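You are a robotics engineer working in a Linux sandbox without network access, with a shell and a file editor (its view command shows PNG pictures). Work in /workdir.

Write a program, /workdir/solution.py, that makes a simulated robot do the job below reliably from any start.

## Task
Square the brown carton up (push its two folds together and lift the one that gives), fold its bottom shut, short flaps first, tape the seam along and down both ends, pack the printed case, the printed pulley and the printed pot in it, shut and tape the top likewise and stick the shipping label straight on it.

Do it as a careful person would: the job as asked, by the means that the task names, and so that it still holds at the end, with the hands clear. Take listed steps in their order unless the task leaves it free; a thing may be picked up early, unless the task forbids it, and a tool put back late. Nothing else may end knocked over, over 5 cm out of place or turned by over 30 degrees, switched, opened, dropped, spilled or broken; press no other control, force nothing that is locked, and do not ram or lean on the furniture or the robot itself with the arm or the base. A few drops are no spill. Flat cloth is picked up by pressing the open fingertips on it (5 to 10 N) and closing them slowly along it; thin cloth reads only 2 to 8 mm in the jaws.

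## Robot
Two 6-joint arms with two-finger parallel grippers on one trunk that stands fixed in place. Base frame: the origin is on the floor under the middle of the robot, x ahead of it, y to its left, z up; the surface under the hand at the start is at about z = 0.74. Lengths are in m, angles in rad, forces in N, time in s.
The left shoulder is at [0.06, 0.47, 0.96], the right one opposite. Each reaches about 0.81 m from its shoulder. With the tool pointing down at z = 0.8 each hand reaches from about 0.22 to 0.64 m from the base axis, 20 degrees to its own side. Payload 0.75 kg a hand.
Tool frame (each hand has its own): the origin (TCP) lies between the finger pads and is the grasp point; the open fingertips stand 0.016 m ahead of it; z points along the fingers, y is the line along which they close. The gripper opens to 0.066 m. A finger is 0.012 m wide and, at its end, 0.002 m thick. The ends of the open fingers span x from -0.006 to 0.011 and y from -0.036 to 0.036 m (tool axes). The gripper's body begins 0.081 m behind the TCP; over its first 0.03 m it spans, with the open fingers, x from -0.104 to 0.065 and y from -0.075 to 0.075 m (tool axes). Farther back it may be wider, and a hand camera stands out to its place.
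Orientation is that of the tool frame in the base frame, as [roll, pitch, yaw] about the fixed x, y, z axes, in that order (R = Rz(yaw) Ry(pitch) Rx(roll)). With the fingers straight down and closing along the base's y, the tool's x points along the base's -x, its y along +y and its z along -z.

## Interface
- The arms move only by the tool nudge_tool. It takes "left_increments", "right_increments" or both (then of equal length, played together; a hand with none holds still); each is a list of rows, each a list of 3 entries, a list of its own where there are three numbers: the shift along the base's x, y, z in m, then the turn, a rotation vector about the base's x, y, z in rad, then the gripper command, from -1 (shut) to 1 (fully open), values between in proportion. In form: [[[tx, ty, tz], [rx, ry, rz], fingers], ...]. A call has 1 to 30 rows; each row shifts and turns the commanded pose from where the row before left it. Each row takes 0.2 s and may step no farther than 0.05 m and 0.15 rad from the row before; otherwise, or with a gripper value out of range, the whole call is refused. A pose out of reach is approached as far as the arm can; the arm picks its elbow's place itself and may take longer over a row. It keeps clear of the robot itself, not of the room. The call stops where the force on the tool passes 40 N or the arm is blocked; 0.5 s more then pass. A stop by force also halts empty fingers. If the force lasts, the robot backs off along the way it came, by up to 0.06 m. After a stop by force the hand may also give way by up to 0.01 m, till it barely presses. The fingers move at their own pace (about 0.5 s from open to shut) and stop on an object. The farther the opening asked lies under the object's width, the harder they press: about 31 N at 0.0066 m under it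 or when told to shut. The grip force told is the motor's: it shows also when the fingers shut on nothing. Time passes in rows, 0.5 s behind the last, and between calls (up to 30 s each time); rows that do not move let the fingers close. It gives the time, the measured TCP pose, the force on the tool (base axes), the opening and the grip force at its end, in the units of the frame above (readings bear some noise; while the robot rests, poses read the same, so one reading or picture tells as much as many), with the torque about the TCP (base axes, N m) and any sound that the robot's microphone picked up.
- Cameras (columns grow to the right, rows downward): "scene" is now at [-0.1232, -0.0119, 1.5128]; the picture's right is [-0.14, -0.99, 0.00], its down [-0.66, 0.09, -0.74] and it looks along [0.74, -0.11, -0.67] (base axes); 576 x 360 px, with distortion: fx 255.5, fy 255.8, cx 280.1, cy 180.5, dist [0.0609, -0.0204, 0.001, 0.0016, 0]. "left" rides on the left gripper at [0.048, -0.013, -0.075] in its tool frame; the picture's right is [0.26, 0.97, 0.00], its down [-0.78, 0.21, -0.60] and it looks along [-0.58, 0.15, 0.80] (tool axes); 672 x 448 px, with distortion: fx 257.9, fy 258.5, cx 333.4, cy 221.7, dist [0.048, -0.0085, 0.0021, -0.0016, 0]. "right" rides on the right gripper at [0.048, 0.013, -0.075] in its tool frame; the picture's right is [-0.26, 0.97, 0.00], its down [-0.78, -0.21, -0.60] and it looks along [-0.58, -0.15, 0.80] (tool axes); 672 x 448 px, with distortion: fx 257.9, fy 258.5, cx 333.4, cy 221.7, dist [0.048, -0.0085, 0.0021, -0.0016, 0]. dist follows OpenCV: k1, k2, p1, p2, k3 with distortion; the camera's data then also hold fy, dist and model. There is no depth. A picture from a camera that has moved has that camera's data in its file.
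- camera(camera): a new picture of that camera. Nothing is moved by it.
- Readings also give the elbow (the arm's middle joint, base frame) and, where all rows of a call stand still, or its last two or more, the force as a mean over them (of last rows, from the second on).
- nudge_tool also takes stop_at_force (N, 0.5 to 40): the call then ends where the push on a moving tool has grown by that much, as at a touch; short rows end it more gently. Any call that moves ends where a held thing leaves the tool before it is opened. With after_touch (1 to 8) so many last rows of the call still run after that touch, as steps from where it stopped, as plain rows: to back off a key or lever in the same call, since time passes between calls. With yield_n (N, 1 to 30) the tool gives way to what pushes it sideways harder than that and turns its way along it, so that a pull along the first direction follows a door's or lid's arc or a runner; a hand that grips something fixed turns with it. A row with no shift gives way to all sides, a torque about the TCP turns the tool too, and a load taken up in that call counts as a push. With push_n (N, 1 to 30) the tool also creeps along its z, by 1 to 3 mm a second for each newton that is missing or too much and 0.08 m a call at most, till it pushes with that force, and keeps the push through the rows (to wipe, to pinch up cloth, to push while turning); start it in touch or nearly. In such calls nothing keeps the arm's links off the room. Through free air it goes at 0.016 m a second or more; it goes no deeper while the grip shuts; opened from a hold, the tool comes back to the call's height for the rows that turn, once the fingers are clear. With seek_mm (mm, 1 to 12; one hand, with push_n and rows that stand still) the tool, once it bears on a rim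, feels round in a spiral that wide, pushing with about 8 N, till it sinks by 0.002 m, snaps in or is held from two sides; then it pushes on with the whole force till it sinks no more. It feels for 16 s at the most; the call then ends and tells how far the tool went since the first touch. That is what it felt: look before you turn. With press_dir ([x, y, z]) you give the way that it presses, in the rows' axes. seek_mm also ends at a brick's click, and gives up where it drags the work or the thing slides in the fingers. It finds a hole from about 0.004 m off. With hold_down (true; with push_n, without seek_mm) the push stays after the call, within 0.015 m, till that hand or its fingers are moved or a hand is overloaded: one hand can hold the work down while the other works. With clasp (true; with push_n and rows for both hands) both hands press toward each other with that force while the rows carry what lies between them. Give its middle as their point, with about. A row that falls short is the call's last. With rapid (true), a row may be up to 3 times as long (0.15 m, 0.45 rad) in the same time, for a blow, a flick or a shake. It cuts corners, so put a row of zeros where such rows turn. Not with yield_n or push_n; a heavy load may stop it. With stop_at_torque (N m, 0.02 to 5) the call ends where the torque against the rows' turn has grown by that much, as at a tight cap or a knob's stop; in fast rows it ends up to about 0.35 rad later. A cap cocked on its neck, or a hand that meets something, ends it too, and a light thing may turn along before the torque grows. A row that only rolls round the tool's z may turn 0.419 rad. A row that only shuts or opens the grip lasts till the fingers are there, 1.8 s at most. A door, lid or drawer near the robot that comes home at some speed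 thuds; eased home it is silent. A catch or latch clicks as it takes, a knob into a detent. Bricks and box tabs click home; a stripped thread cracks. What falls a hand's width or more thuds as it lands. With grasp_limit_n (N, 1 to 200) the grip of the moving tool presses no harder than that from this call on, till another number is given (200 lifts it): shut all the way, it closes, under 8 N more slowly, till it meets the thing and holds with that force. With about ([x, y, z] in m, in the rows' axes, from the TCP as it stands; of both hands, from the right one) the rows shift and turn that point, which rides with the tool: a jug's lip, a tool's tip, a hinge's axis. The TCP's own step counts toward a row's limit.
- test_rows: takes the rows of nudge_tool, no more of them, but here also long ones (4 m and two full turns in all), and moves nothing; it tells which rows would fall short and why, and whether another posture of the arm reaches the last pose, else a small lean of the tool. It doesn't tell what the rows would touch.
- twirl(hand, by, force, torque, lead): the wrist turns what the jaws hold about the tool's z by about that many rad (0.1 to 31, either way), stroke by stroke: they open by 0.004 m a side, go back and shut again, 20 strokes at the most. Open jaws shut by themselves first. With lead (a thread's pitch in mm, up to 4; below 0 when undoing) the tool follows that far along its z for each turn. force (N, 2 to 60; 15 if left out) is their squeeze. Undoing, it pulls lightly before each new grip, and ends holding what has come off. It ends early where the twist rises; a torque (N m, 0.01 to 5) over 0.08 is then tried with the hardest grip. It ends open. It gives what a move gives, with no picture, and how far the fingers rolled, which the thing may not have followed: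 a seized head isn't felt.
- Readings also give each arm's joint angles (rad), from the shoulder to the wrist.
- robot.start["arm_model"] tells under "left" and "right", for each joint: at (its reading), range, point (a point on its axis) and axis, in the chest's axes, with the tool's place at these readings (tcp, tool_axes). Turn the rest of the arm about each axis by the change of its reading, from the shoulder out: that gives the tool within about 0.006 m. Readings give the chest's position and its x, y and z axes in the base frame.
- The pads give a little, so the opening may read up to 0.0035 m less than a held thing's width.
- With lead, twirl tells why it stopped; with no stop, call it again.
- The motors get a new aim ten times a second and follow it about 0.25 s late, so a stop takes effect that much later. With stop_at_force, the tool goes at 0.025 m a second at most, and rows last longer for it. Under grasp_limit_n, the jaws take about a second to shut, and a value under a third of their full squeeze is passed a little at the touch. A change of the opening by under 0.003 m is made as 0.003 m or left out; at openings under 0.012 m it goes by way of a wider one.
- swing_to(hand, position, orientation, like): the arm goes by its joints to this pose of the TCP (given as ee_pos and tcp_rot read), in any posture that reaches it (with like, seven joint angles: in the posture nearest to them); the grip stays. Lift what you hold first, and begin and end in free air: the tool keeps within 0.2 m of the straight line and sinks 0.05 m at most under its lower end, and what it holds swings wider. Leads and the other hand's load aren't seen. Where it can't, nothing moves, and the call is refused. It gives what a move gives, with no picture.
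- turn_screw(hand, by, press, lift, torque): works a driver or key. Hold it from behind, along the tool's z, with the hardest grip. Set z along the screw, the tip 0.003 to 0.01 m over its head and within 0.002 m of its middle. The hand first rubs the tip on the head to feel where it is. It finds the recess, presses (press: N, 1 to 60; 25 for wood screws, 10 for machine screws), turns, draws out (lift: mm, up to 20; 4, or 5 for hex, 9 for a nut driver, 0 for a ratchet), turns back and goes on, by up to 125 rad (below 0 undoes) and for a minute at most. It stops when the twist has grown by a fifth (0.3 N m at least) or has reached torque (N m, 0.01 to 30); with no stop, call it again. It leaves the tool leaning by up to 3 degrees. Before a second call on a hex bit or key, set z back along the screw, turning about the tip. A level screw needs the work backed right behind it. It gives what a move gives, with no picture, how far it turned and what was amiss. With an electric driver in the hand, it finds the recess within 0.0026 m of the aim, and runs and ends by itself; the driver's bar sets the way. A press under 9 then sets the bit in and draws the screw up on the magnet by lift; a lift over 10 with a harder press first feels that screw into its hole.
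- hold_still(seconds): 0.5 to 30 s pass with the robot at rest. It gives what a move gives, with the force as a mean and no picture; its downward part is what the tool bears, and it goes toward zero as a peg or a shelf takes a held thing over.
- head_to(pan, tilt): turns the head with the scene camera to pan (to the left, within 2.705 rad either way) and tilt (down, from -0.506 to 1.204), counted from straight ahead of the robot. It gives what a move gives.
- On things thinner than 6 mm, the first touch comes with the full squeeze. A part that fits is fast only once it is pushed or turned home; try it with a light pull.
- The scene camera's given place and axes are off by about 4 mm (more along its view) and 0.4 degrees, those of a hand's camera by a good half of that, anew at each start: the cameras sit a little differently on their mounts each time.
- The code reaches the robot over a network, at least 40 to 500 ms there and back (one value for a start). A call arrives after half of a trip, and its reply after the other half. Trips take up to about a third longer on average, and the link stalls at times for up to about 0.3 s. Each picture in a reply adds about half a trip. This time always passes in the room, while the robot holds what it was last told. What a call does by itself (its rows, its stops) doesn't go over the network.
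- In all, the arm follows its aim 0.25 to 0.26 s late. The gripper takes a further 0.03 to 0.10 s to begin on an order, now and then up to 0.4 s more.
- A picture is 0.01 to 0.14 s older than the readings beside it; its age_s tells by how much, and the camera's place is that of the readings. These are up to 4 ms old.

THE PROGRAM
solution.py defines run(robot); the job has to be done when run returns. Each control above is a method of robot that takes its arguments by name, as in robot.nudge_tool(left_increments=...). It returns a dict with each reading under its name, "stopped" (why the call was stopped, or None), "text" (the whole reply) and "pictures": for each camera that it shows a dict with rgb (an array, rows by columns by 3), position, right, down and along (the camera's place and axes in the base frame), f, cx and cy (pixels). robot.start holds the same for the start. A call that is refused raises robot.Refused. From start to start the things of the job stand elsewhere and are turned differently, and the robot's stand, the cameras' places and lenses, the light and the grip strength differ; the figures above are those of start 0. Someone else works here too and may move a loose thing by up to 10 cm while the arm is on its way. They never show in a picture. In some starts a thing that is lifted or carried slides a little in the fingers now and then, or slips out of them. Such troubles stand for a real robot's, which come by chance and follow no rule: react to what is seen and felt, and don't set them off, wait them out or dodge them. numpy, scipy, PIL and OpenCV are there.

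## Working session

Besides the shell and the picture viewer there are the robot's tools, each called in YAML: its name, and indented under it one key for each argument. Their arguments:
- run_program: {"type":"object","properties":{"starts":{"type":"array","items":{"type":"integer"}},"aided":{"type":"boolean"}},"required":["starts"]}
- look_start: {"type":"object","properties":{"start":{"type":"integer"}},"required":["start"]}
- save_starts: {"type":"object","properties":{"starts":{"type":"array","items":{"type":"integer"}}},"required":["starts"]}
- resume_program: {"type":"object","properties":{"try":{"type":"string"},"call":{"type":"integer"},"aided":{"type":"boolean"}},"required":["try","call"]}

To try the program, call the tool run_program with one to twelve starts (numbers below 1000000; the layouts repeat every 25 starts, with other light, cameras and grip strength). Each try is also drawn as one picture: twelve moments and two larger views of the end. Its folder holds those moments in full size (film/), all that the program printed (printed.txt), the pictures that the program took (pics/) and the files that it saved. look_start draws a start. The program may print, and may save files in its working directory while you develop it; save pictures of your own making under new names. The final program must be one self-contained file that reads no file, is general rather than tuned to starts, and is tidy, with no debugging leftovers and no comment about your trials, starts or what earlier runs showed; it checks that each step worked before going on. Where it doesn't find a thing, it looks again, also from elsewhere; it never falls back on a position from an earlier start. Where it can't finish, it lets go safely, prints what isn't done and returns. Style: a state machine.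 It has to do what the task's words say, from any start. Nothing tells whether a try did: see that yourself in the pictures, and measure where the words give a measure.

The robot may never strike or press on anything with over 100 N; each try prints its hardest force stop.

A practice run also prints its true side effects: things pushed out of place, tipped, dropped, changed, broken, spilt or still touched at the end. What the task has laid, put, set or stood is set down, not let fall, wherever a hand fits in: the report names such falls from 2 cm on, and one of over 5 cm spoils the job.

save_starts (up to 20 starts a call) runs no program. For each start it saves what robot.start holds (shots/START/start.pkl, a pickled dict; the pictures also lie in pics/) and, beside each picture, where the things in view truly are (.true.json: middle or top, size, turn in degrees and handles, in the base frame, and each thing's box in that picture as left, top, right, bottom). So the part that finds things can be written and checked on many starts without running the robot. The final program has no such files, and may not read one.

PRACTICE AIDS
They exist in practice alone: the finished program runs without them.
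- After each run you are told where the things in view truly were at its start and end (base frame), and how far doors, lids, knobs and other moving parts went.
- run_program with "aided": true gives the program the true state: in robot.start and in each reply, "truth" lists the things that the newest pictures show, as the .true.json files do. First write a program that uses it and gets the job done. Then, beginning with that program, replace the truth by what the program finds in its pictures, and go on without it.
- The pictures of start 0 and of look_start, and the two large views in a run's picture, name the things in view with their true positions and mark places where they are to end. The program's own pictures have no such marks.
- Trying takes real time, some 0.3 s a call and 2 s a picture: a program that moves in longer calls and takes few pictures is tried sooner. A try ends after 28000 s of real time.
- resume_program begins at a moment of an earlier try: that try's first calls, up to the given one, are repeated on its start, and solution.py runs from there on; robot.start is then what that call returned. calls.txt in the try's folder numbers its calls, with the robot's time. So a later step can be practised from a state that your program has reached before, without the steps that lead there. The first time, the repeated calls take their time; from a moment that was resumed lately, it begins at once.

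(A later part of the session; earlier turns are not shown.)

```bash
cd /workdir; cat dev/hooks.py; cat src/b_arm.py
```

```text
# ======== development hooks (not part of the final program)
import pickle, os, time
from PIL import Image
np.set_printoptions(precision=3, suppress=True, linewidth=200)
class Spy:
    def __init__(s, robot, n=0):
        s.r=robot; s.start=robot.start; s.n=n; s.Refused=robot.Refused; s.T={}; s.seen=set(); s.last=robot.start; s.note(robot.start)
    def note(s,r):
        for t in r.get('truth',[]) or []: s.T[t['name'].replace('brown carton ','')]=t
        if r.get('truth') is not None: s.seen={t['name'].replace('brown carton ','') for t in r['truth']}
        if 'left_ee_pos' in r: s.last=r
    def __getattr__(s,name):
        f=getattr(s.r,name)
        def call(**k):
            try: r=f(**k)
            except s.Refused as e: print('  REFUSED',name,e); raise
            s.n+=1; s.note(r)
            for l in r['text'].split('\n'):
                if name!='camera' and l and not l.startswith(('heard: rip','left_','right_','time_s','chest','head pan','left joints','right joints','stops so far')): print(f'  #{s.n}>>',l[:200])
            if name=='camera':
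                c=k['camera']; p=r['pictures'][c]; f_=f'{s.n:03d}_{c[0]}'
                Image.fromarray(p['rgb']).save(f_+'.png')
                pickle.dump(dict(pic=p,truth=r.get('truth'),T=s.T,r={k:v for k,v in s.last.items() if k not in('pictures','truth','text','arm_model')}),open(f_+'.pkl','wb'))
            return r
        return call
def true_carton(T,seen=None):
    """centre, R, shear"""
    S={k:v for k,v in T.items() if seen is None or k in seen}
    th=S['left wall']['now'] if 'left wall' in S else 180-S['back wall']['now'] if 'back wall' in S else S['right wall']['now'] if 'right wall' in S else 90
    e=vec(np.cos(rad(th)),0,np.sin(rad(th))); P=[];Q=[];D=[];E=[]; f=-0.075*e
    M={'front':(f,0.0505,-X),'back':(f+0.15*e,0.0505,X),'left':(f+0.075*e-0.11*X,0.0465,e),'right':(f+0.075*e+0.11*X,0.0465,-e)}
    for s_,(p,hv,ax) in M.items():
        for n,sg in (('bottom',-1),('top',1)):
            t=S.get(f'{s_} {n} flap')
            if t: P.append(p+sg*hv*Y); Q.append(t['pivot']); D.append(-sg*ax); E.append(t['axis'])
    if len(P)<2: return None
    for n in ('left wall','back wall'):
        if n in S: D.append(-Y); E.append(S[n]['axis'])
    P,Q,D,E=map(np.array,(P,Q,D,E))
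    R=Rotation.align_vectors(np.vstack([Q-Q.mean(0),0.05*E]),np.vstack([P-P.mean(0),0.05*D]))[0].as_matrix()
    return Q.mean(0)-R@P.mean(0),R,th
def mm(v): return (1e3*np.asarray(v)).round().astype(int)
START=int(os.getcwd().split('start')[-1].split('_')[0]) if 'start' in os.getcwd() else -1
def fmt(x):
    if isinstance(x,(float,np.floating)): return f'{x:.3g}'
    if isinstance(x,np.ndarray): return str(mm(x))
    if isinstance(x,dict) and 'centre' in x: return f"T{mm(x['centre'])}y{x['yaw']:.0f}t{x['tilt']}"
    if isinstance(x,Carton): return f'C{mm(x.centre)[:2]}y{deg(x.yaw):.0f}s{x.shear:.0f}'
    return str(x)
def truth_line(j):
    r=j.body.robot; t=true_carton(r.T,r.seen)
    if not t: return ''
    c,R,th=t; o=f' T:{mm(c)} y{deg(bearing(R[:,0])):.0f} s{th:.0f} u_z{R[2,0]:.2f} v_z{R[2,1]:.2f}'
    for n in ('bottom','top'):
        a=[r.T[k]['now'] if k in r.seen else None for k in [f'{s} {n} flap' for s in('left','right','front','back')]]
        if any(x and abs(x)>4 for x in a): o+=' '+n[0].upper()+'/'.join('?' if x is None else f'{x:.0f}' for x in a)
    return o
def note(j,*what):
    b=j.body; print(f'#{b.robot.n}',*map(fmt,what),truth_line(j) if what[-1] is not None else '')
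Job.note=note
def feel(j,tag,hs=HANDS):
    b=j.body; j.note(tag,*[f'{h[0]}:lag{mm(b.lag(h))} F{b.force(h).round().astype(int)}' for h in hs])
_picture=Body.picture
def picture(b,camera):
    v=_picture(b,camera); f=f'{b.robot.n:03d}_{camera[0]}.pkl'; d=pickle.load(open(f,'rb')); d['pose']=v.p,v.R; d['gains']=b.gains.get(camera,1.0); pickle.dump(d,open(f,'wb')); return v
Body.picture=picture
def checkpoint(j,state):
    r=j.body.robot; j.body.robot=None; pickle.dump((state,r.n,r.T,dump(j)),open(f'ck_{r.n}.pkl','wb')); j.body.robot=r; print(f'== #{r.n} t={r.last["time_s"]:.0f} {state}')
def dump(o):
    if type(o).__name__=='View': return ('obj','View',{k:v for k,v in o.__dict__.items() if k in('p','R','focal','centre','raw')})
    if type(o).__name__ in ('Job','Body','Arm','Room','Carton','View','Hold'): return ('obj',type(o).__name__,dump(o.__dict__))
    if isinstance(o,dict): return {k:dump(v) for k,v in o.items() if k not in('truth','arm_model')}
    if isinstance(o,(list,tuple)): return type(o)(dump(v) for v in o)
    return o
def undump(o):
    if isinstance(o,tuple) and len(o)==3 and isinstance(o[0],str) and o[0]=='obj':
        x=object.__new__(globals()[o[1]]); x.__dict__.update(undump(o[2])); return x
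    if isinstance(o,dict): return {k:undump(v) for k,v in o.items()}
    if isinstance(o,(list,tuple)): return type(o)(undump(v) for v in o)
    return o
def begin(robot,resume=None):
    spy=Spy(robot); j=Job(spy); state='survey'
    if resume:
        state,spy.n,T,d=pickle.load(open(f'/workdir/runs/{resume[0]}/ck_{resume[1]}.pkl','rb')); spy.T={**T,**spy.T}
        old=undump(d)
        for h,a in old.body.arms.items():
            for k,v in j.body.arms[h].__dict__.items():
                if k not in a.__dict__ or (k=='load' and not isinstance(a.load,tuple)): setattr(a,k,v)
        if old.carton: old.carton=old.carton.but()
        old.body.robot=spy; j.body.__dict__.update(old.body.__dict__); old.body=j.body; j.__dict__.update(old.__dict__)
        if j.last_look is None:
            n=max(int(f[:-6]) for f in os.listdir(f'/workdir/runs/{resume[0]}') if f.endswith('_s.pkl') and int(f[:-6])<=resume[1])
            j.last_look=View(pickle.load(open(f'/workdir/runs/{resume[0]}/{n:03d}_s.pkl','rb'))['pic']); j.last_look.p,j.last_look.R=j.body.head
        j.last_look.develop(j.body.gains['scene'])
    return j,state
def steps(j,state,until=None,limit=3):
    count={}; fails=0
    while state and state!=until:
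        count[state]=count.get(state,0)+1
        if count[state]>(3 if state=="take_gun" and j.taped==0 else 5 if state=="take_gun" else 9) or fails>limit: print('GIVE UP',state); return None
        try: state=getattr(j,state)()
        except (Failed,j.body.robot.Refused) as e:
            print('!! FAILED',j.body.robot.n,state,e); fails+=1; state='recover'
        checkpoint(j,state)
    return state
_take=Body.take
def take(b,reply):
    _take(b,reply)
    with open('log.pkl','ab') as f:
        for h,a in b.arms.items():
            if a.sent is not None and not reply.get('stopped'): pickle.dump((h,a.sent,a.q-a.offset,reply[h+'_ft_force'],reply[h+'_moment'],a.way),f)
Body.take=take

def true_gun(j):
    G=j.body.robot.T['red tape gun']; c=vec(*G['centre']); d=vec(*G['handles'][0])-c
    gy=-j.body.where('right')[1][:,1]
    R1=Rotation.align_vectors([unit(d),0.01*gy],[unit([-0.094,-0.016,0]),0.01*Y])[0].as_matrix()
    C=[turn(d,a)@R1 for a in rad(np.arange(-20,20,0.5))]
    k=np.argmin([abs(deg(np.arccos(R[2,2]))-G['tilt'])+0.03*abs(i*0.5-20) for i,R in enumerate(C)])
    return c,C[k]
def gshow(j,tag,snap=True):
    b=j.body; r=b.robot
    if snap: b.picture('scene')
    o=f'#{r.n} {tag}'; tc=true_carton(r.T,r.seen); p,R=b.where('right'); K=j.carton
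    m=p+R@j.hold.roller-K.lid; g0=b.goal('right'); g=g0[0]+g0[1]@j.hold.roller-K.lid; B=np.array([-K.u,K.n,Z])
    if snap: o+=f' goal{mm(B@g)} read{mm(B@m)}'
    if tc and 'red tape gun' in r.seen:
        c,Rc,th=tc; u=unit(Rc[:,0]*LEVEL); u=u*np.sign(u@K.u); n=np.cross(Z,u); g,G=true_gun(j); x=g+G@ROLLER-c-0.054*Z; gi=G.T@R[:,2]
        o+=f" true{mm([-x@u,x@n,x[2]])} lean{deg(np.arctan2(G[:,0]@u,-G[2,0])):.0f} side{deg(np.arcsin(G[2,2])):.0f} yaw{deg(np.arcsin(G[:,2]@u)):.0f} piv{deg(np.arctan2(gi[0],-gi[2])):.0f}"+(f" C{mm(B@(c-K.centre))[:2]}y{deg(wrap(bearing(u)-K.yaw)):.0f}" if snap else '')
    print(o,*b.heard,'M%.2f'%(np.array(b.reply['right_moment'])@K.n),'w%.1f'%(1e3*b.width('right')))
def cshow(j,tag):
    b=j.body; r=b.robot; b.picture('scene'); t=true_carton(r.T,r.seen); o=f'#{r.n} {tag} span{j.span():.3f}'
    if t:
        c,R,th=t; o+=f' c{mm(c)} y{deg(bearing(R[:,0])):.0f} uz{R[2,0]:.2f} wz{R[2,2]:.2f} s{th:.0f}'
        for h in HANDS:
            p,S=b.where(h); o+=f' {h[0]}:'+''.join(str(mm(R.T@(p+S@vec(0.004,y,0.016)-c))) for y in (-0.034,0.034))+f'F{(R.T@b.force(h)).round().astype(int)}'
    print(o)
def resync(j,n):
    b=j.body; b.take(b.robot.start); b.robot.n=n
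    for a in b.arms.values(): a.goal=a.q; a.push=np.zeros(3); a.way=np.zeros(6); a.sent=a.pose(a.q-a.offset)
def true_roller(j):
    r=j.body.robot; c,Rc,th=true_carton(r.T,r.seen); u=unit(Rc[:,0]*LEVEL); u=u*np.sign(u@j.carton.u); n=np.cross(Z,u); g,G=true_gun(j); x=g+G@ROLLER-c-0.054*Z
    return vec(-x@u,x@n,x[2])
def centre_roller(j,gain=0.6):
    e=true_roller(j)[1]; j.hold.roller=j.hold.roller+gain*e*j.body.goal('right')[1].T@j.carton.n
import builtins, traceback
def print(*a):
    s=' '.join(map(str,a))
    with open('log.txt','a') as f: f.write(s+'\n')
    if s.startswith(('!!','GIVE','Not done','END')): builtins.print(s[:160])
def full(robot,resume=None,until=None,limit=4,prep=None):
    j,st=begin(robot,resume)
    if prep: st=prep(j) or st
    try: print('END',steps(j,st,until,limit))
    except Exception: print('!! CRASH',traceback.format_exc()[-150:]); print(' ',traceback.format_exc())
def wall_b(j):
    K=j.carton; v=j.body.picture('scene'); K2,s=locate([v],K,0.02,6)
    print('END wallB',(100*tape_on(v,K2.lid-END*K2.u-np.outer(np.arange(0.006,0.061,0.006),Z),K2.n)).round().astype(int))


# ---------------------------------------------------------------- arms

class Arm:
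    """Kinematics of one arm, and the allowance that its soft, sticky joints need.

    Joint angles are counted about +z, +y, +y, +z, +y, +z of the upright arm.
    """
    JOINTS = [0, 1, 3, 4, 5, 6]
    FRICTION = vec(0.0033, 0.017, 0.008, 0.0038, 0.0055, 0.004)     # rad that a joint trails
    SAG = vec(0, 0.045, 0.015, 0.05, 0.02, 0)                       # rad for each metre of lever
    GIVE = vec(0.008, 0.004, 0.0045, 0.024, 0.014, 0.06)            # rad for each N m

    def __init__(self, name, model, chest):
        self.name = name
        mirror = np.sign(model["axis"][0][2])
        self.signs = vec(mirror, 1, 1, mirror, 1, mirror)
        self.limits = np.sort(np.array(model["range"])[self.JOINTS] * self.signs[:, None])
        points = np.array(model["point"])[self.JOINTS] + chest
        self.shoulder = points[1]
        upper = points[2] - points[1]
        self.upper = norm(upper)
        self.crook = np.arctan2(norm(upper[:2]), upper[2]) - model["at"][1]
        self.fore = norm(points[4] - points[2])
        self.hand = norm(np.array(model["tcp"]) + chest - points[4])
        self.goal = self.q = self.sent = None       # wanted joints, reached joints, commanded pose
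        self.way = np.zeros(6)                      # last direction of each joint
        self.trim = np.zeros(6)
        self.offset = np.zeros(6)                   # true joints less read joints
        self.mount = np.zeros(6)                    # shift and turn of the hand's camera
        self.load = 0.0, TIP                        # weight carried, and its place in the tool's axes
        self.push, self.point = np.zeros(3), TIP    # force to bring to bear, and where
        self.grip = 1.0
        self.astray = False                         # whether a stop has left the commanded pose in doubt

    def chain(self, q):
        """Tool pose, and the 6 x 6 Jacobian about the TCP."""
        base = about_z(q[0])
        elbow = self.shoulder + base @ about_y(q[1] + self.crook)[:, 2] * self.upper
        fore = base @ about_y(q[1] + q[2])
        wrist = elbow + fore[:, 2] * self.fore
        rolled = fore @ about_z(q[3])
        R = rolled @ about_y(q[4]) @ about_z(q[5])
        p = wrist + R[:, 2] * self.hand
        lines = np.array([Z, base[:, 1], base[:, 1], fore[:, 2], rolled[:, 1], R[:, 2]])
        points = np.array([self.shoulder, self.shoulder, elbow, wrist, wrist, wrist])
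        return (p, R), np.vstack([np.cross(lines, p - points).T, lines.T])

    def pose(self, q=None):
        return self.chain(self.goal if q is None else q)[0]

    def solve(self, pose, bend):
        """Joints for a pose, or an array of them, with the wrist bent to this side; or as near as they get."""
        p, R = pose
        x, y, z = np.moveaxis(p - R[..., 2] * self.hand - self.shoulder, -1, 0)
        cos = np.clip((x * x + y * y + z * z - self.upper ** 2 - self.fore ** 2) / (2 * self.upper * self.fore), -1, 0.96)
        elbow, pan = np.arccos(cos), np.arctan2(y, x)
        lift = np.arctan2(np.hypot(x, y), z) - np.arctan2(self.fore * np.sin(elbow), self.upper + self.fore * cos)
        c0, s0, c, s = (f(a)[..., None] for a in (pan, lift + elbow) for f in (np.cos, np.sin))
        ahead, aside = c0 * R[..., 0, :] + s0 * R[..., 1, :], c0 * R[..., 1, :] - s0 * R[..., 0, :]
        under, along = c * ahead - s * R[..., 2, :], s * ahead + c * R[..., 2, :]
        return np.stack([pan, lift - self.crook, elbow + self.crook,
                         np.arctan2(bend * aside[..., 2], bend * under[..., 2]),
                         bend * np.arccos(np.clip(along[..., 2], -1, 1)),
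                         np.arctan2(bend * along[..., 1], -bend * along[..., 0])], -1)

    def resting(self, bend=1):
        """Joints that hold the hand high up and out of the head's view."""
        q = self.solve((vec(0.33, 0.45 * np.sign(self.shoulder[1]), 1.16), tilted(X, 25)), 1)
        return q if bend > 0 else q + (0, 0.3, 0.6, 0, -1.85, 0)

    def follow(self, poses):
        """Joints along a dense path that begins where the arm is, and their margin."""
        poses = tuple(map(np.array, zip(*poses)))
        path = np.unwrap(np.vstack([self.goal, self.solve(poses, np.sign(self.goal[4]))]), axis=0)[1:]
        return path, self.margin(path, poses)

    def margin(self, path, poses):
        """Least distance of joints from their limits and from a straight wrist (rad), and from full stretch (dm)."""
        p, R = poses
        spare = self.upper + self.fore - 0.007 - norm(p - R[..., 2] * self.hand - self.shoulder, axis=-1)
        return np.minimum(np.minimum(path - self.limits[:, 0], self.limits[:, 1] - path).min(-1),
                          np.minimum(10 * spare, np.abs(path[..., 4]) - 0.1)).min(0)

    def margins(self, poses, shifts=np.zeros((1, 3))):
        """The margins along a path for the two bends of the wrist, for each shift of the path."""
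        p, R = map(np.array, zip(*densify(poses, 0.05, 0.2)))
        poses = p[:, None] + shifts, R[:, None]
        return np.array([self.margin(np.unwrap(self.solve(poses, bend), axis=0), poses) for bend in (1, -1)])

    def lose_track(self):
        """The robot has put the commanded pose about where the arm is."""
        self.sent, self.way, self.astray = self.pose(self.q - self.offset), np.zeros(6), True

    def camera(self, view, offset, mount):
        """Where the hand's camera was for a picture, given the errors of the joints and its mount."""
        (p0, R0), (p, R) = self.pose(view.joints), self.pose(view.joints + offset)
        return (p + R @ (R0.T @ (view.given[0] - p0) + mount[:3]),
                R @ spin(mount[3:]) @ R0.T @ view.given[1])

    def command(self, q, last):
        """The pose to command so that the arm, coming from `last`, gets to q."""
        self.way = np.clip(self.way + (q - last) / 0.003, -1, 1)
        (_, R), J = self.chain(q)
        torque = sum(np.r_[force, np.cross(R @ point, force)] @ J
                     for force, point in ((self.load[0] * Z, self.load[1]), (self.push, self.point)))
        q = q + self.FRICTION * self.way + self.SAG * J[2] + self.GIVE * torque + self.trim
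        return self.pose(np.clip(q - self.offset, self.limits[:, 0] + 0.005, self.limits[:, 1] - 0.005))


def densify(poses, step=0.03, angle=0.12):
    dense = [poses[0]]
    for a, b in zip(poses, poses[1:]):
        n = int(max(norm(b[0] - a[0]) / step, norm(rotvec(b[1] @ a[1].T)) / angle)) + 1
        dense += [between(a, b, (i + 1) / n) for i in range(n)]
    return dense


class Body:
    """Moves the two arms and keeps the newest readings."""

    def __init__(self, robot):
        self.robot = robot
        chest = np.array(robot.start["chest position"], float)
        self.arms = {h: Arm(h, robot.start["arm_model"][h], chest) for h in HANDS}
        self.heard = []
        self.gains = {}                             # colour balance of each camera
        self.head = None                            # corrected pose of the head's camera
        self.take(robot.start)
        for arm in self.arms.values():
            arm.goal, arm.sent = arm.q, arm.pose(arm.q)

    def take(self, reply):
        self.reply = {k: v for k, v in reply.items() if k != "pictures"}
        for h, arm in self.arms.items():
            arm.q = np.array(reply[h + "_joint angles"])[Arm.JOINTS] * arm.signs + arm.offset
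        for line in reply["text"].splitlines():
            if line.startswith("heard:"):
                self.heard += [word.strip() for word in line[6:].split(",")]

    def where(self, hand):
        return self.arms[hand].pose(self.arms[hand].q)

    def goal(self, hand):
        return self.arms[hand].pose()

    def lag(self, hand):
        """How far the fingertips stand off the place they were sent to."""
        (p, R), (p0, R0) = self.where(hand), self.goal(hand)
        return p + R @ TIP - p0 - R0 @ TIP

    def width(self, hand):
        return self.reply[hand + "_gripper_width"]

    def squeeze(self, hand):
        return self.reply[hand + "_grasp_force"]

    def force(self, hand):
        return np.array(self.reply[hand + "_ft_force"])

    def play(self, paths, grip=None, push=None, again=2, **options):
        """Runs joint paths, one row each 0.2 s. A shorter path waits at its end.

        Meanwhile the hands' pushes change evenly to those given.
        """
        for h, value in (grip or {}).items():
            self.arms[h].grip = value
            paths.setdefault(h, [self.arms[h].goal])
        for h in push or {}:
            paths.setdefault(h, [self.arms[h].goal] * 4)
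        count = max(len(path) for path in paths.values())
        paths = {h: np.array(path)[np.minimum(np.arange(count), len(path) - 1)] for h, path in paths.items()}
        rows = {h: [] for h in paths}
        for i in range(count):
            steps = {}
            for h, path in paths.items():
                arm = self.arms[h]
                arm.push = arm.push + ((push or {}).get(h, arm.push) - arm.push) / (count - i)
                aim = arm.command(path[i], arm.goal)
                steps[h] = aim[0] - arm.sent[0], rotvec(aim[1] @ arm.sent[1].T)
                arm.goal, arm.sent = path[i], aim
            n = int(max(max(norm(d) / 0.049, norm(a) / 0.148) for d, a in steps.values())) + 1
            for h, (d, a) in steps.items():
                rows[h] += [[(d / n).tolist(), (a / n).tolist(), float(self.arms[h].grip)]] * n
        short = set()
        for i in range(0, len(rows[h]), 30):
            self.take(self.robot.nudge_tool(**{h + "_increments": r[i:i + 30] for h, r in rows.items()}, **options))
            if self.reply["stopped"]:
                return self.resume(paths, again)
            short |= {h for h in paths if h + " hand out of reach" in self.reply["text"]}
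        for h in short:
            self.arms[h].lose_track()
            if norm(self.lag(h)) > 0.04:
                raise Failed("the %s arm falls short of its path" % h)

    def resume(self, paths, again):
        """After a stop. In a stretched or loaded arm mere friction can read as a large force; it goes on slowly."""
        arms, why = self.arms, self.reply["stopped"]
        done = sum(norm(path - arms[h].q, axis=1) for h, path in paths.items()).argmin()
        rest = {h: [arm.q, *(paths[h][done:] if h in paths else [arm.goal])] for h, arm in arms.items()}
        push = {h: arm.push for h, arm in arms.items()}
        doubtful = any(h + " hand" in why and (arm.q[2] < 1.25 or arm.push.any() or arm.load[0]) for h, arm in arms.items())
        for arm in arms.values():
            arm.lose_track()
            arm.goal, arm.push = arm.q, np.zeros(3)
        if not (again and doubtful and "force" in why and "other arm" not in why):
            raise Failed("an arm was stopped: " + why)
        self.play({h: np.vstack([np.linspace(a, b, 4)[1:] for a, b in zip(path, path[1:])])
                   for h, path in rest.items()}, push=push, again=again - 1)

    def move(self, left=None, right=None, step=0.03, angle=0.11, grip=None, push=None):
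        """Straight lines through poses; the hands reach their nth poses together."""
        ways = {h: [w] if isinstance(w, tuple) else list(w)
                for h, w in zip(HANDS, (left, right)) if w is not None}
        last = {h: self.goal(h) for h in ways}
        dense = {h: [] for h in ways}
        for k in range(max(map(len, ways.values()), default=0)):
            aim = {h: w[min(k, len(w) - 1)] for h, w in ways.items()}
            n = int(max(max(norm(aim[h][0] - last[h][0]) / step,
                            norm(rotvec(aim[h][1] @ last[h][1].T)) / angle) for h in ways)) + 1
            for h in ways:
                dense[h] += [between(last[h], aim[h], (i + 1) / n) for i in range(n)]
            last = aim
        paths = {}
        for h in ways:
            paths[h], margin = self.arms[h].follow(dense[h])
            if margin < -0.2:
                raise Failed("the %s arm cannot follow its path" % h)
        self.play(paths, grip, push)

    def shift(self, hand, by, **options):
        self.move(**{hand: shifted(self.goal(hand), by)}, **options)

    def grip(self, squeeze=200, **values):
        self.play({}, values, grasp_limit_n=squeeze)

    def press(self, **forces):
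        self.play({}, push=forces)

    def settle(self, *hands, tolerance=0.002):
        """In free air: learns what the arms still lack, and makes it up."""
        for attempt in range(3):
            off = [h for h in hands if norm(self.lag(h)) > tolerance]
            if not off:
                return
            for h in off:
                arm = self.arms[h]
                error = arm.goal - arm.q
                wrong = np.abs(error) > 0.002
                # a joint that merely ran on at the end of a quick move tells nothing
                arm.trim = np.clip(arm.trim + 0.8 * error * wrong * ((error * arm.way > 0) | (attempt > 0)),
                                   -0.08, 0.08)
                arm.way = np.where(wrong, np.sign(error), arm.way)
            self.play({h: [self.arms[h].goal] for h in off})

    def touch(self, *hands, way=-Z, step=0.0025, most=0.025):
        """Steps on until the hands bear on something."""
        free = {h: self.lag(h) @ way for h in hands}
        for _ in range(int(most / step)):
            before = {h: self.lag(h) @ way for h in free}
            self.move(**{h: shifted(self.goal(h), step * way) for h in free})
            now = {h: self.lag(h) @ way for h in free}
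            free = {h: max(free[h], now[h]) for h in free
                    if (before[h] - now[h] < 0.6 * step or min(free[h], 0) - now[h] < 0.003)
                    and -self.force(h) @ way < 17}
            if not free:
                return
        raise Failed("nothing was felt where something should be")

    def swing(self, hand, q):
        """By the robot's own planner: the only way to bend the wrist to its other side, or to set the command."""
        arm = self.arms[hand]
        p, R = arm.pose(q - arm.offset)
        way = np.sign(q - arm.q)
        self.take(self.robot.swing_to(
            hand=hand, position=p.tolist(), orientation=Rotation.from_matrix(R).as_euler("xyz").tolist(),
            like=np.insert(q * arm.signs, 2, 0).tolist()))
        arm.goal, arm.sent, arm.way, arm.astray = q, (p, R), way, False
        if np.abs(arm.q - q).max() > 0.3:
            raise Failed("the %s arm did not reach its posture" % hand)

    def posture(self, hand, poses):
        """The joints at the first pose from which the whole path can be followed best."""
        arm = self.arms[hand]
        margin, bend = max(zip(arm.margins(poses)[:, 0], (1, -1)),
                           key=lambda m: min(m[0], 0.2) + 0.1 * (m[1] * arm.goal[4] > 0 and m[0] > 0))
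        if margin < -0.15:
            raise Failed("the %s arm cannot reach there" % hand)
        return arm.solve(poses[0], bend)

    def route(self, hand, q):
        """Joint path to q: the fingertips go straight while the wrist joints turn evenly."""
        arm = self.arms[hand]
        q0, p0, p1 = arm.goal, arm.pose()[0], arm.pose(q)[0]
        n = int(max(np.abs(q - q0)[3:].sum() / 0.2, np.abs(q - q0).max() / 0.11, norm(p1 - p0) / 0.04)) + 2
        path = []
        for f in np.arange(1, n + 1) / n:
            now = q0 + (q - q0) * f
            for _ in range(4):
                (p, _), J = arm.chain(now)
                J = J[:3, :3]
                now[:3] += J.T @ np.linalg.solve(J @ J.T + 1e-3 * np.eye(3), p0 + (p1 - p0) * f - p)
                now[2] = max(now[2], min(q0[2], q[2], 0.7))
            path.append(now)
        return path

    def go(self, grip=None, **targets):
        """Through free air to joint postures, or to the beginning of paths."""
        paths = {}
        for h, target in targets.items():
            q = target if isinstance(target, np.ndarray) else self.posture(
                h, [target] if isinstance(target, tuple) else target)
            arm = self.arms[h]
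            if q[4] * arm.goal[4] < 0:
                self.play({h: self.route(h, arm.resting(arm.goal[4]))})
                self.swing(h, arm.resting(q[4]))
            paths[h] = self.route(h, q)
        self.play(paths, grip)
        for h in targets:
            self.regain(h)

    def regain(self, hand):
        """In free air: sets the commanded pose anew, if a stop has left it in doubt."""
        astray = self.arms[hand].astray
        if astray:
            self.swing(hand, self.arms[hand].goal)
        return astray

    def rest(self, *hands):
        for h in hands or HANDS:
            self.arms[h].trim = np.zeros(6)
        self.go(**{h: self.arms[h].resting() for h in hands or HANDS})

    def picture(self, camera):
        view = View(self.robot.camera(camera=camera)["pictures"][camera], self.gains.get(camera, 1.0))
        if camera in HANDS:
            arm = self.arms[camera]
            view.joints = arm.q - arm.offset
            view.p, view.R = arm.camera(view, arm.offset, arm.mount)
        elif self.head is not None:
            view.p, view.R = self.head
        return view
```

```bash
cd /workdir; sed -n 285,565p src/h_job.py
```

```text
            feel(self, shear, ["right"])
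        body.move(right=poses("right", (120,), (105,), (90,), (80, 0.01), (80, 0.03, 0.1)), step=0.015,
                  push=dict(right=0 * u))
        feel(self, "off", ["right"])
        body.rest()
        if self.see_carton(opened(carton, slide, 85), shears=(-20, -10, 0, 10)).shear < 68:
            raise Failed("the carton has sprung back")
        return "stand_up"

    def stand_up(self):
        body = self.body
        goal = self.plan_closing(Carton((0.39, -0.06), rad(-30), -1, self.carton.shear),
                                 lambda carton: self.room.clearance(shape(carton)) / 0.015 - 1)[0]
        self.note("goal", goal)
        self.bound_for, path = goal, stand_path(self.carton, goal)
        body.go(grip=dict(left=0.6), left=path)
        body.move(left=path[1])
        body.settle("left")
        self.check_carton()
        body.move(left=path[2], step=0.015)
        body.grip(left=-1)
        feel(self, body.width("left"), ["left"])
        if body.width("left") < 0.001:
            raise Failed("the flap is not in the fingers")
        for pose in path[3:]:
            body.move(left=pose, step=0.015, angle=0.08)
            feel(self, "lift", ["left"])
        body.grip(left=0)
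        self.carton = goal
        self.back_off("left")
        self.see_carton(shears=(-6, 0, 6))
        return "place_open"

    def place_open(self):
        """Tows the standing carton by a flap to where the next piece of work can be done."""
        body = self.body
        packs = self.carton.up > 0 and self.unpacked
        goal, option, ease = (self.plan_packing if packs else self.plan_closing)(
            self.carton, lambda carton: self.drag_way(carton)[1] + 0.5)
        self.slot_side = option or self.slot_side
        stops = self.drag_way(goal)[0]
        self.note("goal", goal, ease)
        if stops:
            path = towing_paths(stops)["left"]
            body.go(grip=dict(left=1), left=[shifted(path[0], 0.075 * Z + 0.03 * self.carton.n)] + path)
            body.move(left=shifted(path[0], 0.045 * Z))
            body.settle("left")
            self.check_carton()
            body.move(left=path[0], step=0.012)
            body.grip(left=-1)
            if body.width("left") < 0.001:
                raise Failed("the flap is not in the fingers")
            body.move(left=[shifted(pose, 0.003 * Z) for pose in path], step=0.015)
            body.grip(left=0)
            self.carton = goal
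            self.back_off("left")
            self.see_carton(shears=(-6, 0, 6))
            if not self.is_at(goal, 0.015):
                return "place_open"
        return "seek_part" if packs else "fold_short"

    def fold_short(self):
        """Folds the short flaps in and pinches them against their walls, so that they stay down."""
        body = self.body
        paths = short_flap_paths(self.carton)
        body.go(grip=dict(left=1, right=1), **paths)
        body.move(**{h: paths[h][1] for h in HANDS})
        body.settle(*HANDS)
        self.check_carton()
        for k in (2, 4, 6):
            body.move(**{h: paths[h][k:k + 2] for h in HANDS}, step=0.012)
            feel(self, k)
        body.grip(left=-1, right=-1)
        feel(self, "%.4f %.4f" % (body.width("left"), body.width("right")))
        self.creased = all(0.005 < body.width(h) < 0.012 for h in HANDS)
        body.grip(left=1, right=1)
        body.move(**{h: shifted(paths[h][-1], 0.13 * Z) for h in HANDS}, step=0.015)
        if not self.creased:
            raise Failed("a short flap has not gone down")
        body.rest()
        self.see_carton(self.carton.folded(90, 0).but(shear=90), shears=(-4, 0, 4))
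        return "fold_long"

    def fold_long(self):
        body = self.body
        (_, stop), (_, far), (_, near), (_, both) = long_flap_paths(self.carton)
        body.go(grip=dict(left=-1, right=1), left=far + both, right=stop + near)
        body.move(left=far[1], right=stop[1])
        body.settle(*HANDS)
        self.check_carton()
        body.move(right=stop[2], step=0.012)
        body.move(left=far[2:4], step=0.012)
        feel(self, "far")
        body.move(left=far[4:], step=0.012, push=dict(left=-9 * Z))
        feel(self, "far")
        body.move(right=near[:2])
        body.move(right=near[2], step=0.012, push=dict(left=-12 * Z - 4 * self.carton.n))
        body.move(right=near[3], step=0.012)
        feel(self, "near")
        body.move(right=near[4:6], step=0.012, push=dict(left=-9 * Z, right=-11 * Z))
        feel(self, "near")
        body.move(left=both[0], push=dict(left=0 * Z))
        body.move(left=both[1], grip=dict(left=1))
        body.move(left=both[2], step=0.012, push=dict(left=-14 * Z))
        feel(self, "both")
        body.move(right=near[6:], push=dict(right=0 * Z))
        body.rest("right")
        feel(self, "held")
        self.carton, score = find_seam(body.picture("left"), self.carton.folded(90, 90))
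        self.note("seam", self.carton, score)
        if score < 0.06:
            raise Failed("the long flaps do not meet")
        return "take_gun"

    def take_gun(self):
        body, arm = self.body, self.body.arms["right"]
        self.gun = find_gun(body.picture("scene")) or self.gun
        body.go(grip=dict(right=1), right=gun_path(self.gun))
        self.roll_side = np.sign(arm.goal[5])
        for attempt in range(5):
            found = find_handle(body.picture("right"), self.gun[1])
            self.note("gun", found and found[0] - self.gun[0], found and deg(found[1]), body.robot.T["red tape gun"]["centre"], body.robot.T["red tape gun"]["yaw"], None)
            if not found or norm(found[0] - self.gun[0]) > 0.04:
                raise Failed("the tape gun is not under the hand")
            if attempt and norm((found[0] - self.gun[0])[:2]) < 0.008:
                break
            self.gun = found
            path = gun_path(self.gun, self.roll_side)
            body.move(right=path[1])
            body.settle("right")
        self.gun_home = self.gun_home or self.gun
        body.move(right=path[2], step=0.012)
        body.grip(right=-1, squeeze=14)
        self.note("gun width", body.width("right"), body.reply["right_grasp_force"], None)
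        if not 0.018 < body.width("right") < 0.04:
            raise Failed("the tape gun is not in the fingers")
        self.hold = Hold()
        for pose in path[3:]:
            arm.load = min(Hold.WEIGHT, arm.load[0] + 1.5), self.hold.middle
            body.move(right=pose, step=0.012)
            if pose is path[5]:
                body.grip(right=-1)         # the gun has turned between the pads as far as it should
        body.move(right=swung(path[-1], self.hold.pose(self.carton, *TAPE_WAY[0]), self.roll_side))
        return "aim_gun"

    def roll(self, along, height, lean, ahead=0.0, down=0.0, step=0.008):
        """Sends the roller to a place on the track, pressing ahead or down, and gives the place it got to.

        The next step makes up for what the arm lacks, and follows the surface that it presses on.
        """
        body, carton = self.body, self.carton
        body.arms["right"].point, body.heard = self.hold.roller, []
        aim, force = vec(along, 0, height), vec(ahead, 0, -down)
        body.move(right=self.hold.pose(carton, aim + self.lack, lean, self.steer, carton.track @ force),
                  step=step, angle=0.05, push=dict(right=carton.track @ force))
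        (p, R), (q, S) = body.where("right"), body.goal("right")
        off = (p - q + (R - S) @ self.hold.roller) @ carton.track
        place = aim + self.lack + off
        self.lack = np.clip(self.lack + 0.6 * np.where(np.abs(force) > 2, off, aim - place), -0.025, 0.025)
        gshow(self, f"{mm(aim)[::2]} at{mm(place)} lack{mm(self.lack)} st{deg(self.steer):.0f}", False)
        return place

    def tape_wall(self, start, heights, lean):
        """Steps the roller up to an end wall till tape is heard to run off, and rolls it through these heights.

        Pressed much harder than that, the gun would twist out of the fingers. Gives the place along the track.
        """
        way = -np.sign(start)
        self.roll(start, heights[0], lean, step=0.015)
        for along in start + way * np.arange(0, 0.046, 0.003):
            wall = self.roll(along, heights[0], lean)[0]
            if "rip" in self.body.heard:
                break
        else:
            wall = start + way * 0.03
        for height in heights[1:]:
            self.roll(wall + 0.004 * way, height, lean)
        return wall

    def tape_lid(self, stop):
        """Rolls on along the seam in short steps. Where no tape is heard to run off, goes back and presses harder."""
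        force = 10
        while self.along < stop:
            self.along += 0.01
            lean = np.interp(self.along, (-0.04, 0.04, 0.07), (4, 8, 47))
            place = self.roll(self.along, 0.012, lean, 0.5, force)
            if "rip" in self.body.heard:
                self.laid = self.along
            elif self.along - self.laid > 0.035 and force < 14:
                self.along, force = self.laid - 0.005, force + 2
        return place

    def sight_roller(self, place, reach=0.0):
        """How far the left hand's camera sees the roller from a place on the track, and the gun's tilt."""
        near = self.carton.lid + self.carton.track @ (place + 0.008 * X)
        seen, tilt, score = find_roller(self.body.picture("left"), self.carton, near, reach)
        self.note("sight", (seen - near) @ self.carton.track, deg(tilt), score, None)
        if score < 0.3:
            raise Failed("the tape gun's roller is not where it should be")
        return seen - near, tilt

    def aim_gun(self):
        """Looks at the gun beyond the far end, and puts right what is known of how it sits in the hand."""
        body = self.body
        self.lack, self.steer = np.zeros(3), 0.0
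        self.roll(-0.15, 0.035, 6)
        if body.regain("right"):
            self.lack = np.zeros(3)
        for _ in range(4):
            place = self.roll(-0.15, 0.035, 6)
            off, tilt = self.sight_roller(place, 0.025)
            self.hold = Hold(self.hold.pivot - deg(tilt), self.hold.roller + off @ body.where("right")[1])
            if norm(off) < 0.003 and abs(tilt) < 0.025:
                break
        if abs(self.hold.pivot - Hold.PIVOT) > 16:
            raise Failed("the tape gun has slid in the fingers")
        return "tape_first_half"

    def tape_first_half(self):
        """Up the far end, over its edge and along the seam. The left hand's camera keeps the roller on its track."""
        body, across = self.body, self.carton.n
        self.tape_wall(-0.148, (-0.036, -0.043, -0.03, -0.02, -0.01, 0, 0.01, 0.02), -2)
        self.roll(-0.104, 0.02, 0)
        self.along = self.laid = -0.112
        for stop in (-0.105, -0.085, -0.055, -0.025, 0.005, 0.025):
            place = self.tape_lid(stop)
            aside = self.sight_roller(vec(place[0], 0, 0.012))[0] @ across
            self.steer = np.clip(-aside / 0.07, -0.12, 0.12)
            self.hold.roller = self.hold.roller + 0.4 * aside * across @ body.where("right")[1]
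        self.hold.roller = self.hold.roller - (place[2] - 0.01) * Z @ body.where("right")[1]
        self.lack[2] -= place[2] - 0.01
        return "tape_second_half"

    def tape_second_half(self):
        """The left hand makes way, and the roller goes on to the near end and down it."""
        body, carton = self.body, self.carton
        path = beside_path(carton)
        body.move(left=path[0], push=dict(left=0 * Z))
        body.move(left=path[1:-1], grip=dict(left=-1))
        body.move(left=path[-1], step=0.012, push=dict(left=-14 * Z))
        level, follow = self.tape_lid(0.075)[2], self.lack[2]
        for along in np.arange(0.09, END + 0.045, 0.007):
            self.lack[2] = follow
            if self.roll(along, 0.012, 47, 0.5, 9)[2] < level - 0.006:
                break
        else:
            raise Failed("the roller does not go over the edge")
        self.lack[::2], self.steer = 0, 0.0
        self.hold.roller = self.hold.roller - 0.005 * carton.n @ body.where("right")[1]     # it will twist to the right
        wall = self.tape_wall(END + 0.032, (-0.014, -0.023, -0.032, -0.041, -0.049), 56)
        self.roll(wall + 0.025, -0.049, 56)
        body.move(right=[self.hold.pose(carton, *stage) for stage in TAPE_WAY[-2:]], step=0.015)
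        gshow(self, "off")
        return "put_gun"

    def put_gun(self):
        body, arm = self.body, self.body.arms["right"]
        self.back_off("left")
        path = gun_path(self.gun_home, self.roll_side, self.hold.pivot)
        body.move(right=swung(path[-1], self.hold.pose(self.carton, (-0.12, 0, 0.06), 10), self.roll_side)[::-1])
        for pose in path[-2:1:-1]:
            body.move(right=pose, step=0.012)
            arm.load = max(0, arm.load[0] - 1), self.hold.middle
        body.grip(right=1)
        self.hold = None
        body.move(right=path[1::-1])
        return "check_tape"

    def check_tape(self):
        """Looks whether the tape runs all along the seam and down both ends."""
        body, carton = self.body, self.carton
        looks = [looking(carton.lid + about_z(carton.yaw) @ vec(along, across, height), carton.lid + END * carton.u,
                         carton.yaw + roll)
                 for along, across, height, roll in itertools.product((0.22, 0.2), (-0.17, -0.21), (0.13, 0.16), (1.8, 1.3))]
        body.go(right=self.easiest("right", looks))
        far = body.picture("right")
        body.rest("right")
        carton = self.see_carton(*(carton.folded(90, angle) for angle in (90, 70, 45)))
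        scene = body.picture("scene")
        self.note_things(scene)
        down = np.outer(np.arange(0.012, 0.031 if self.retaped else 0.043, 0.006), Z)
```

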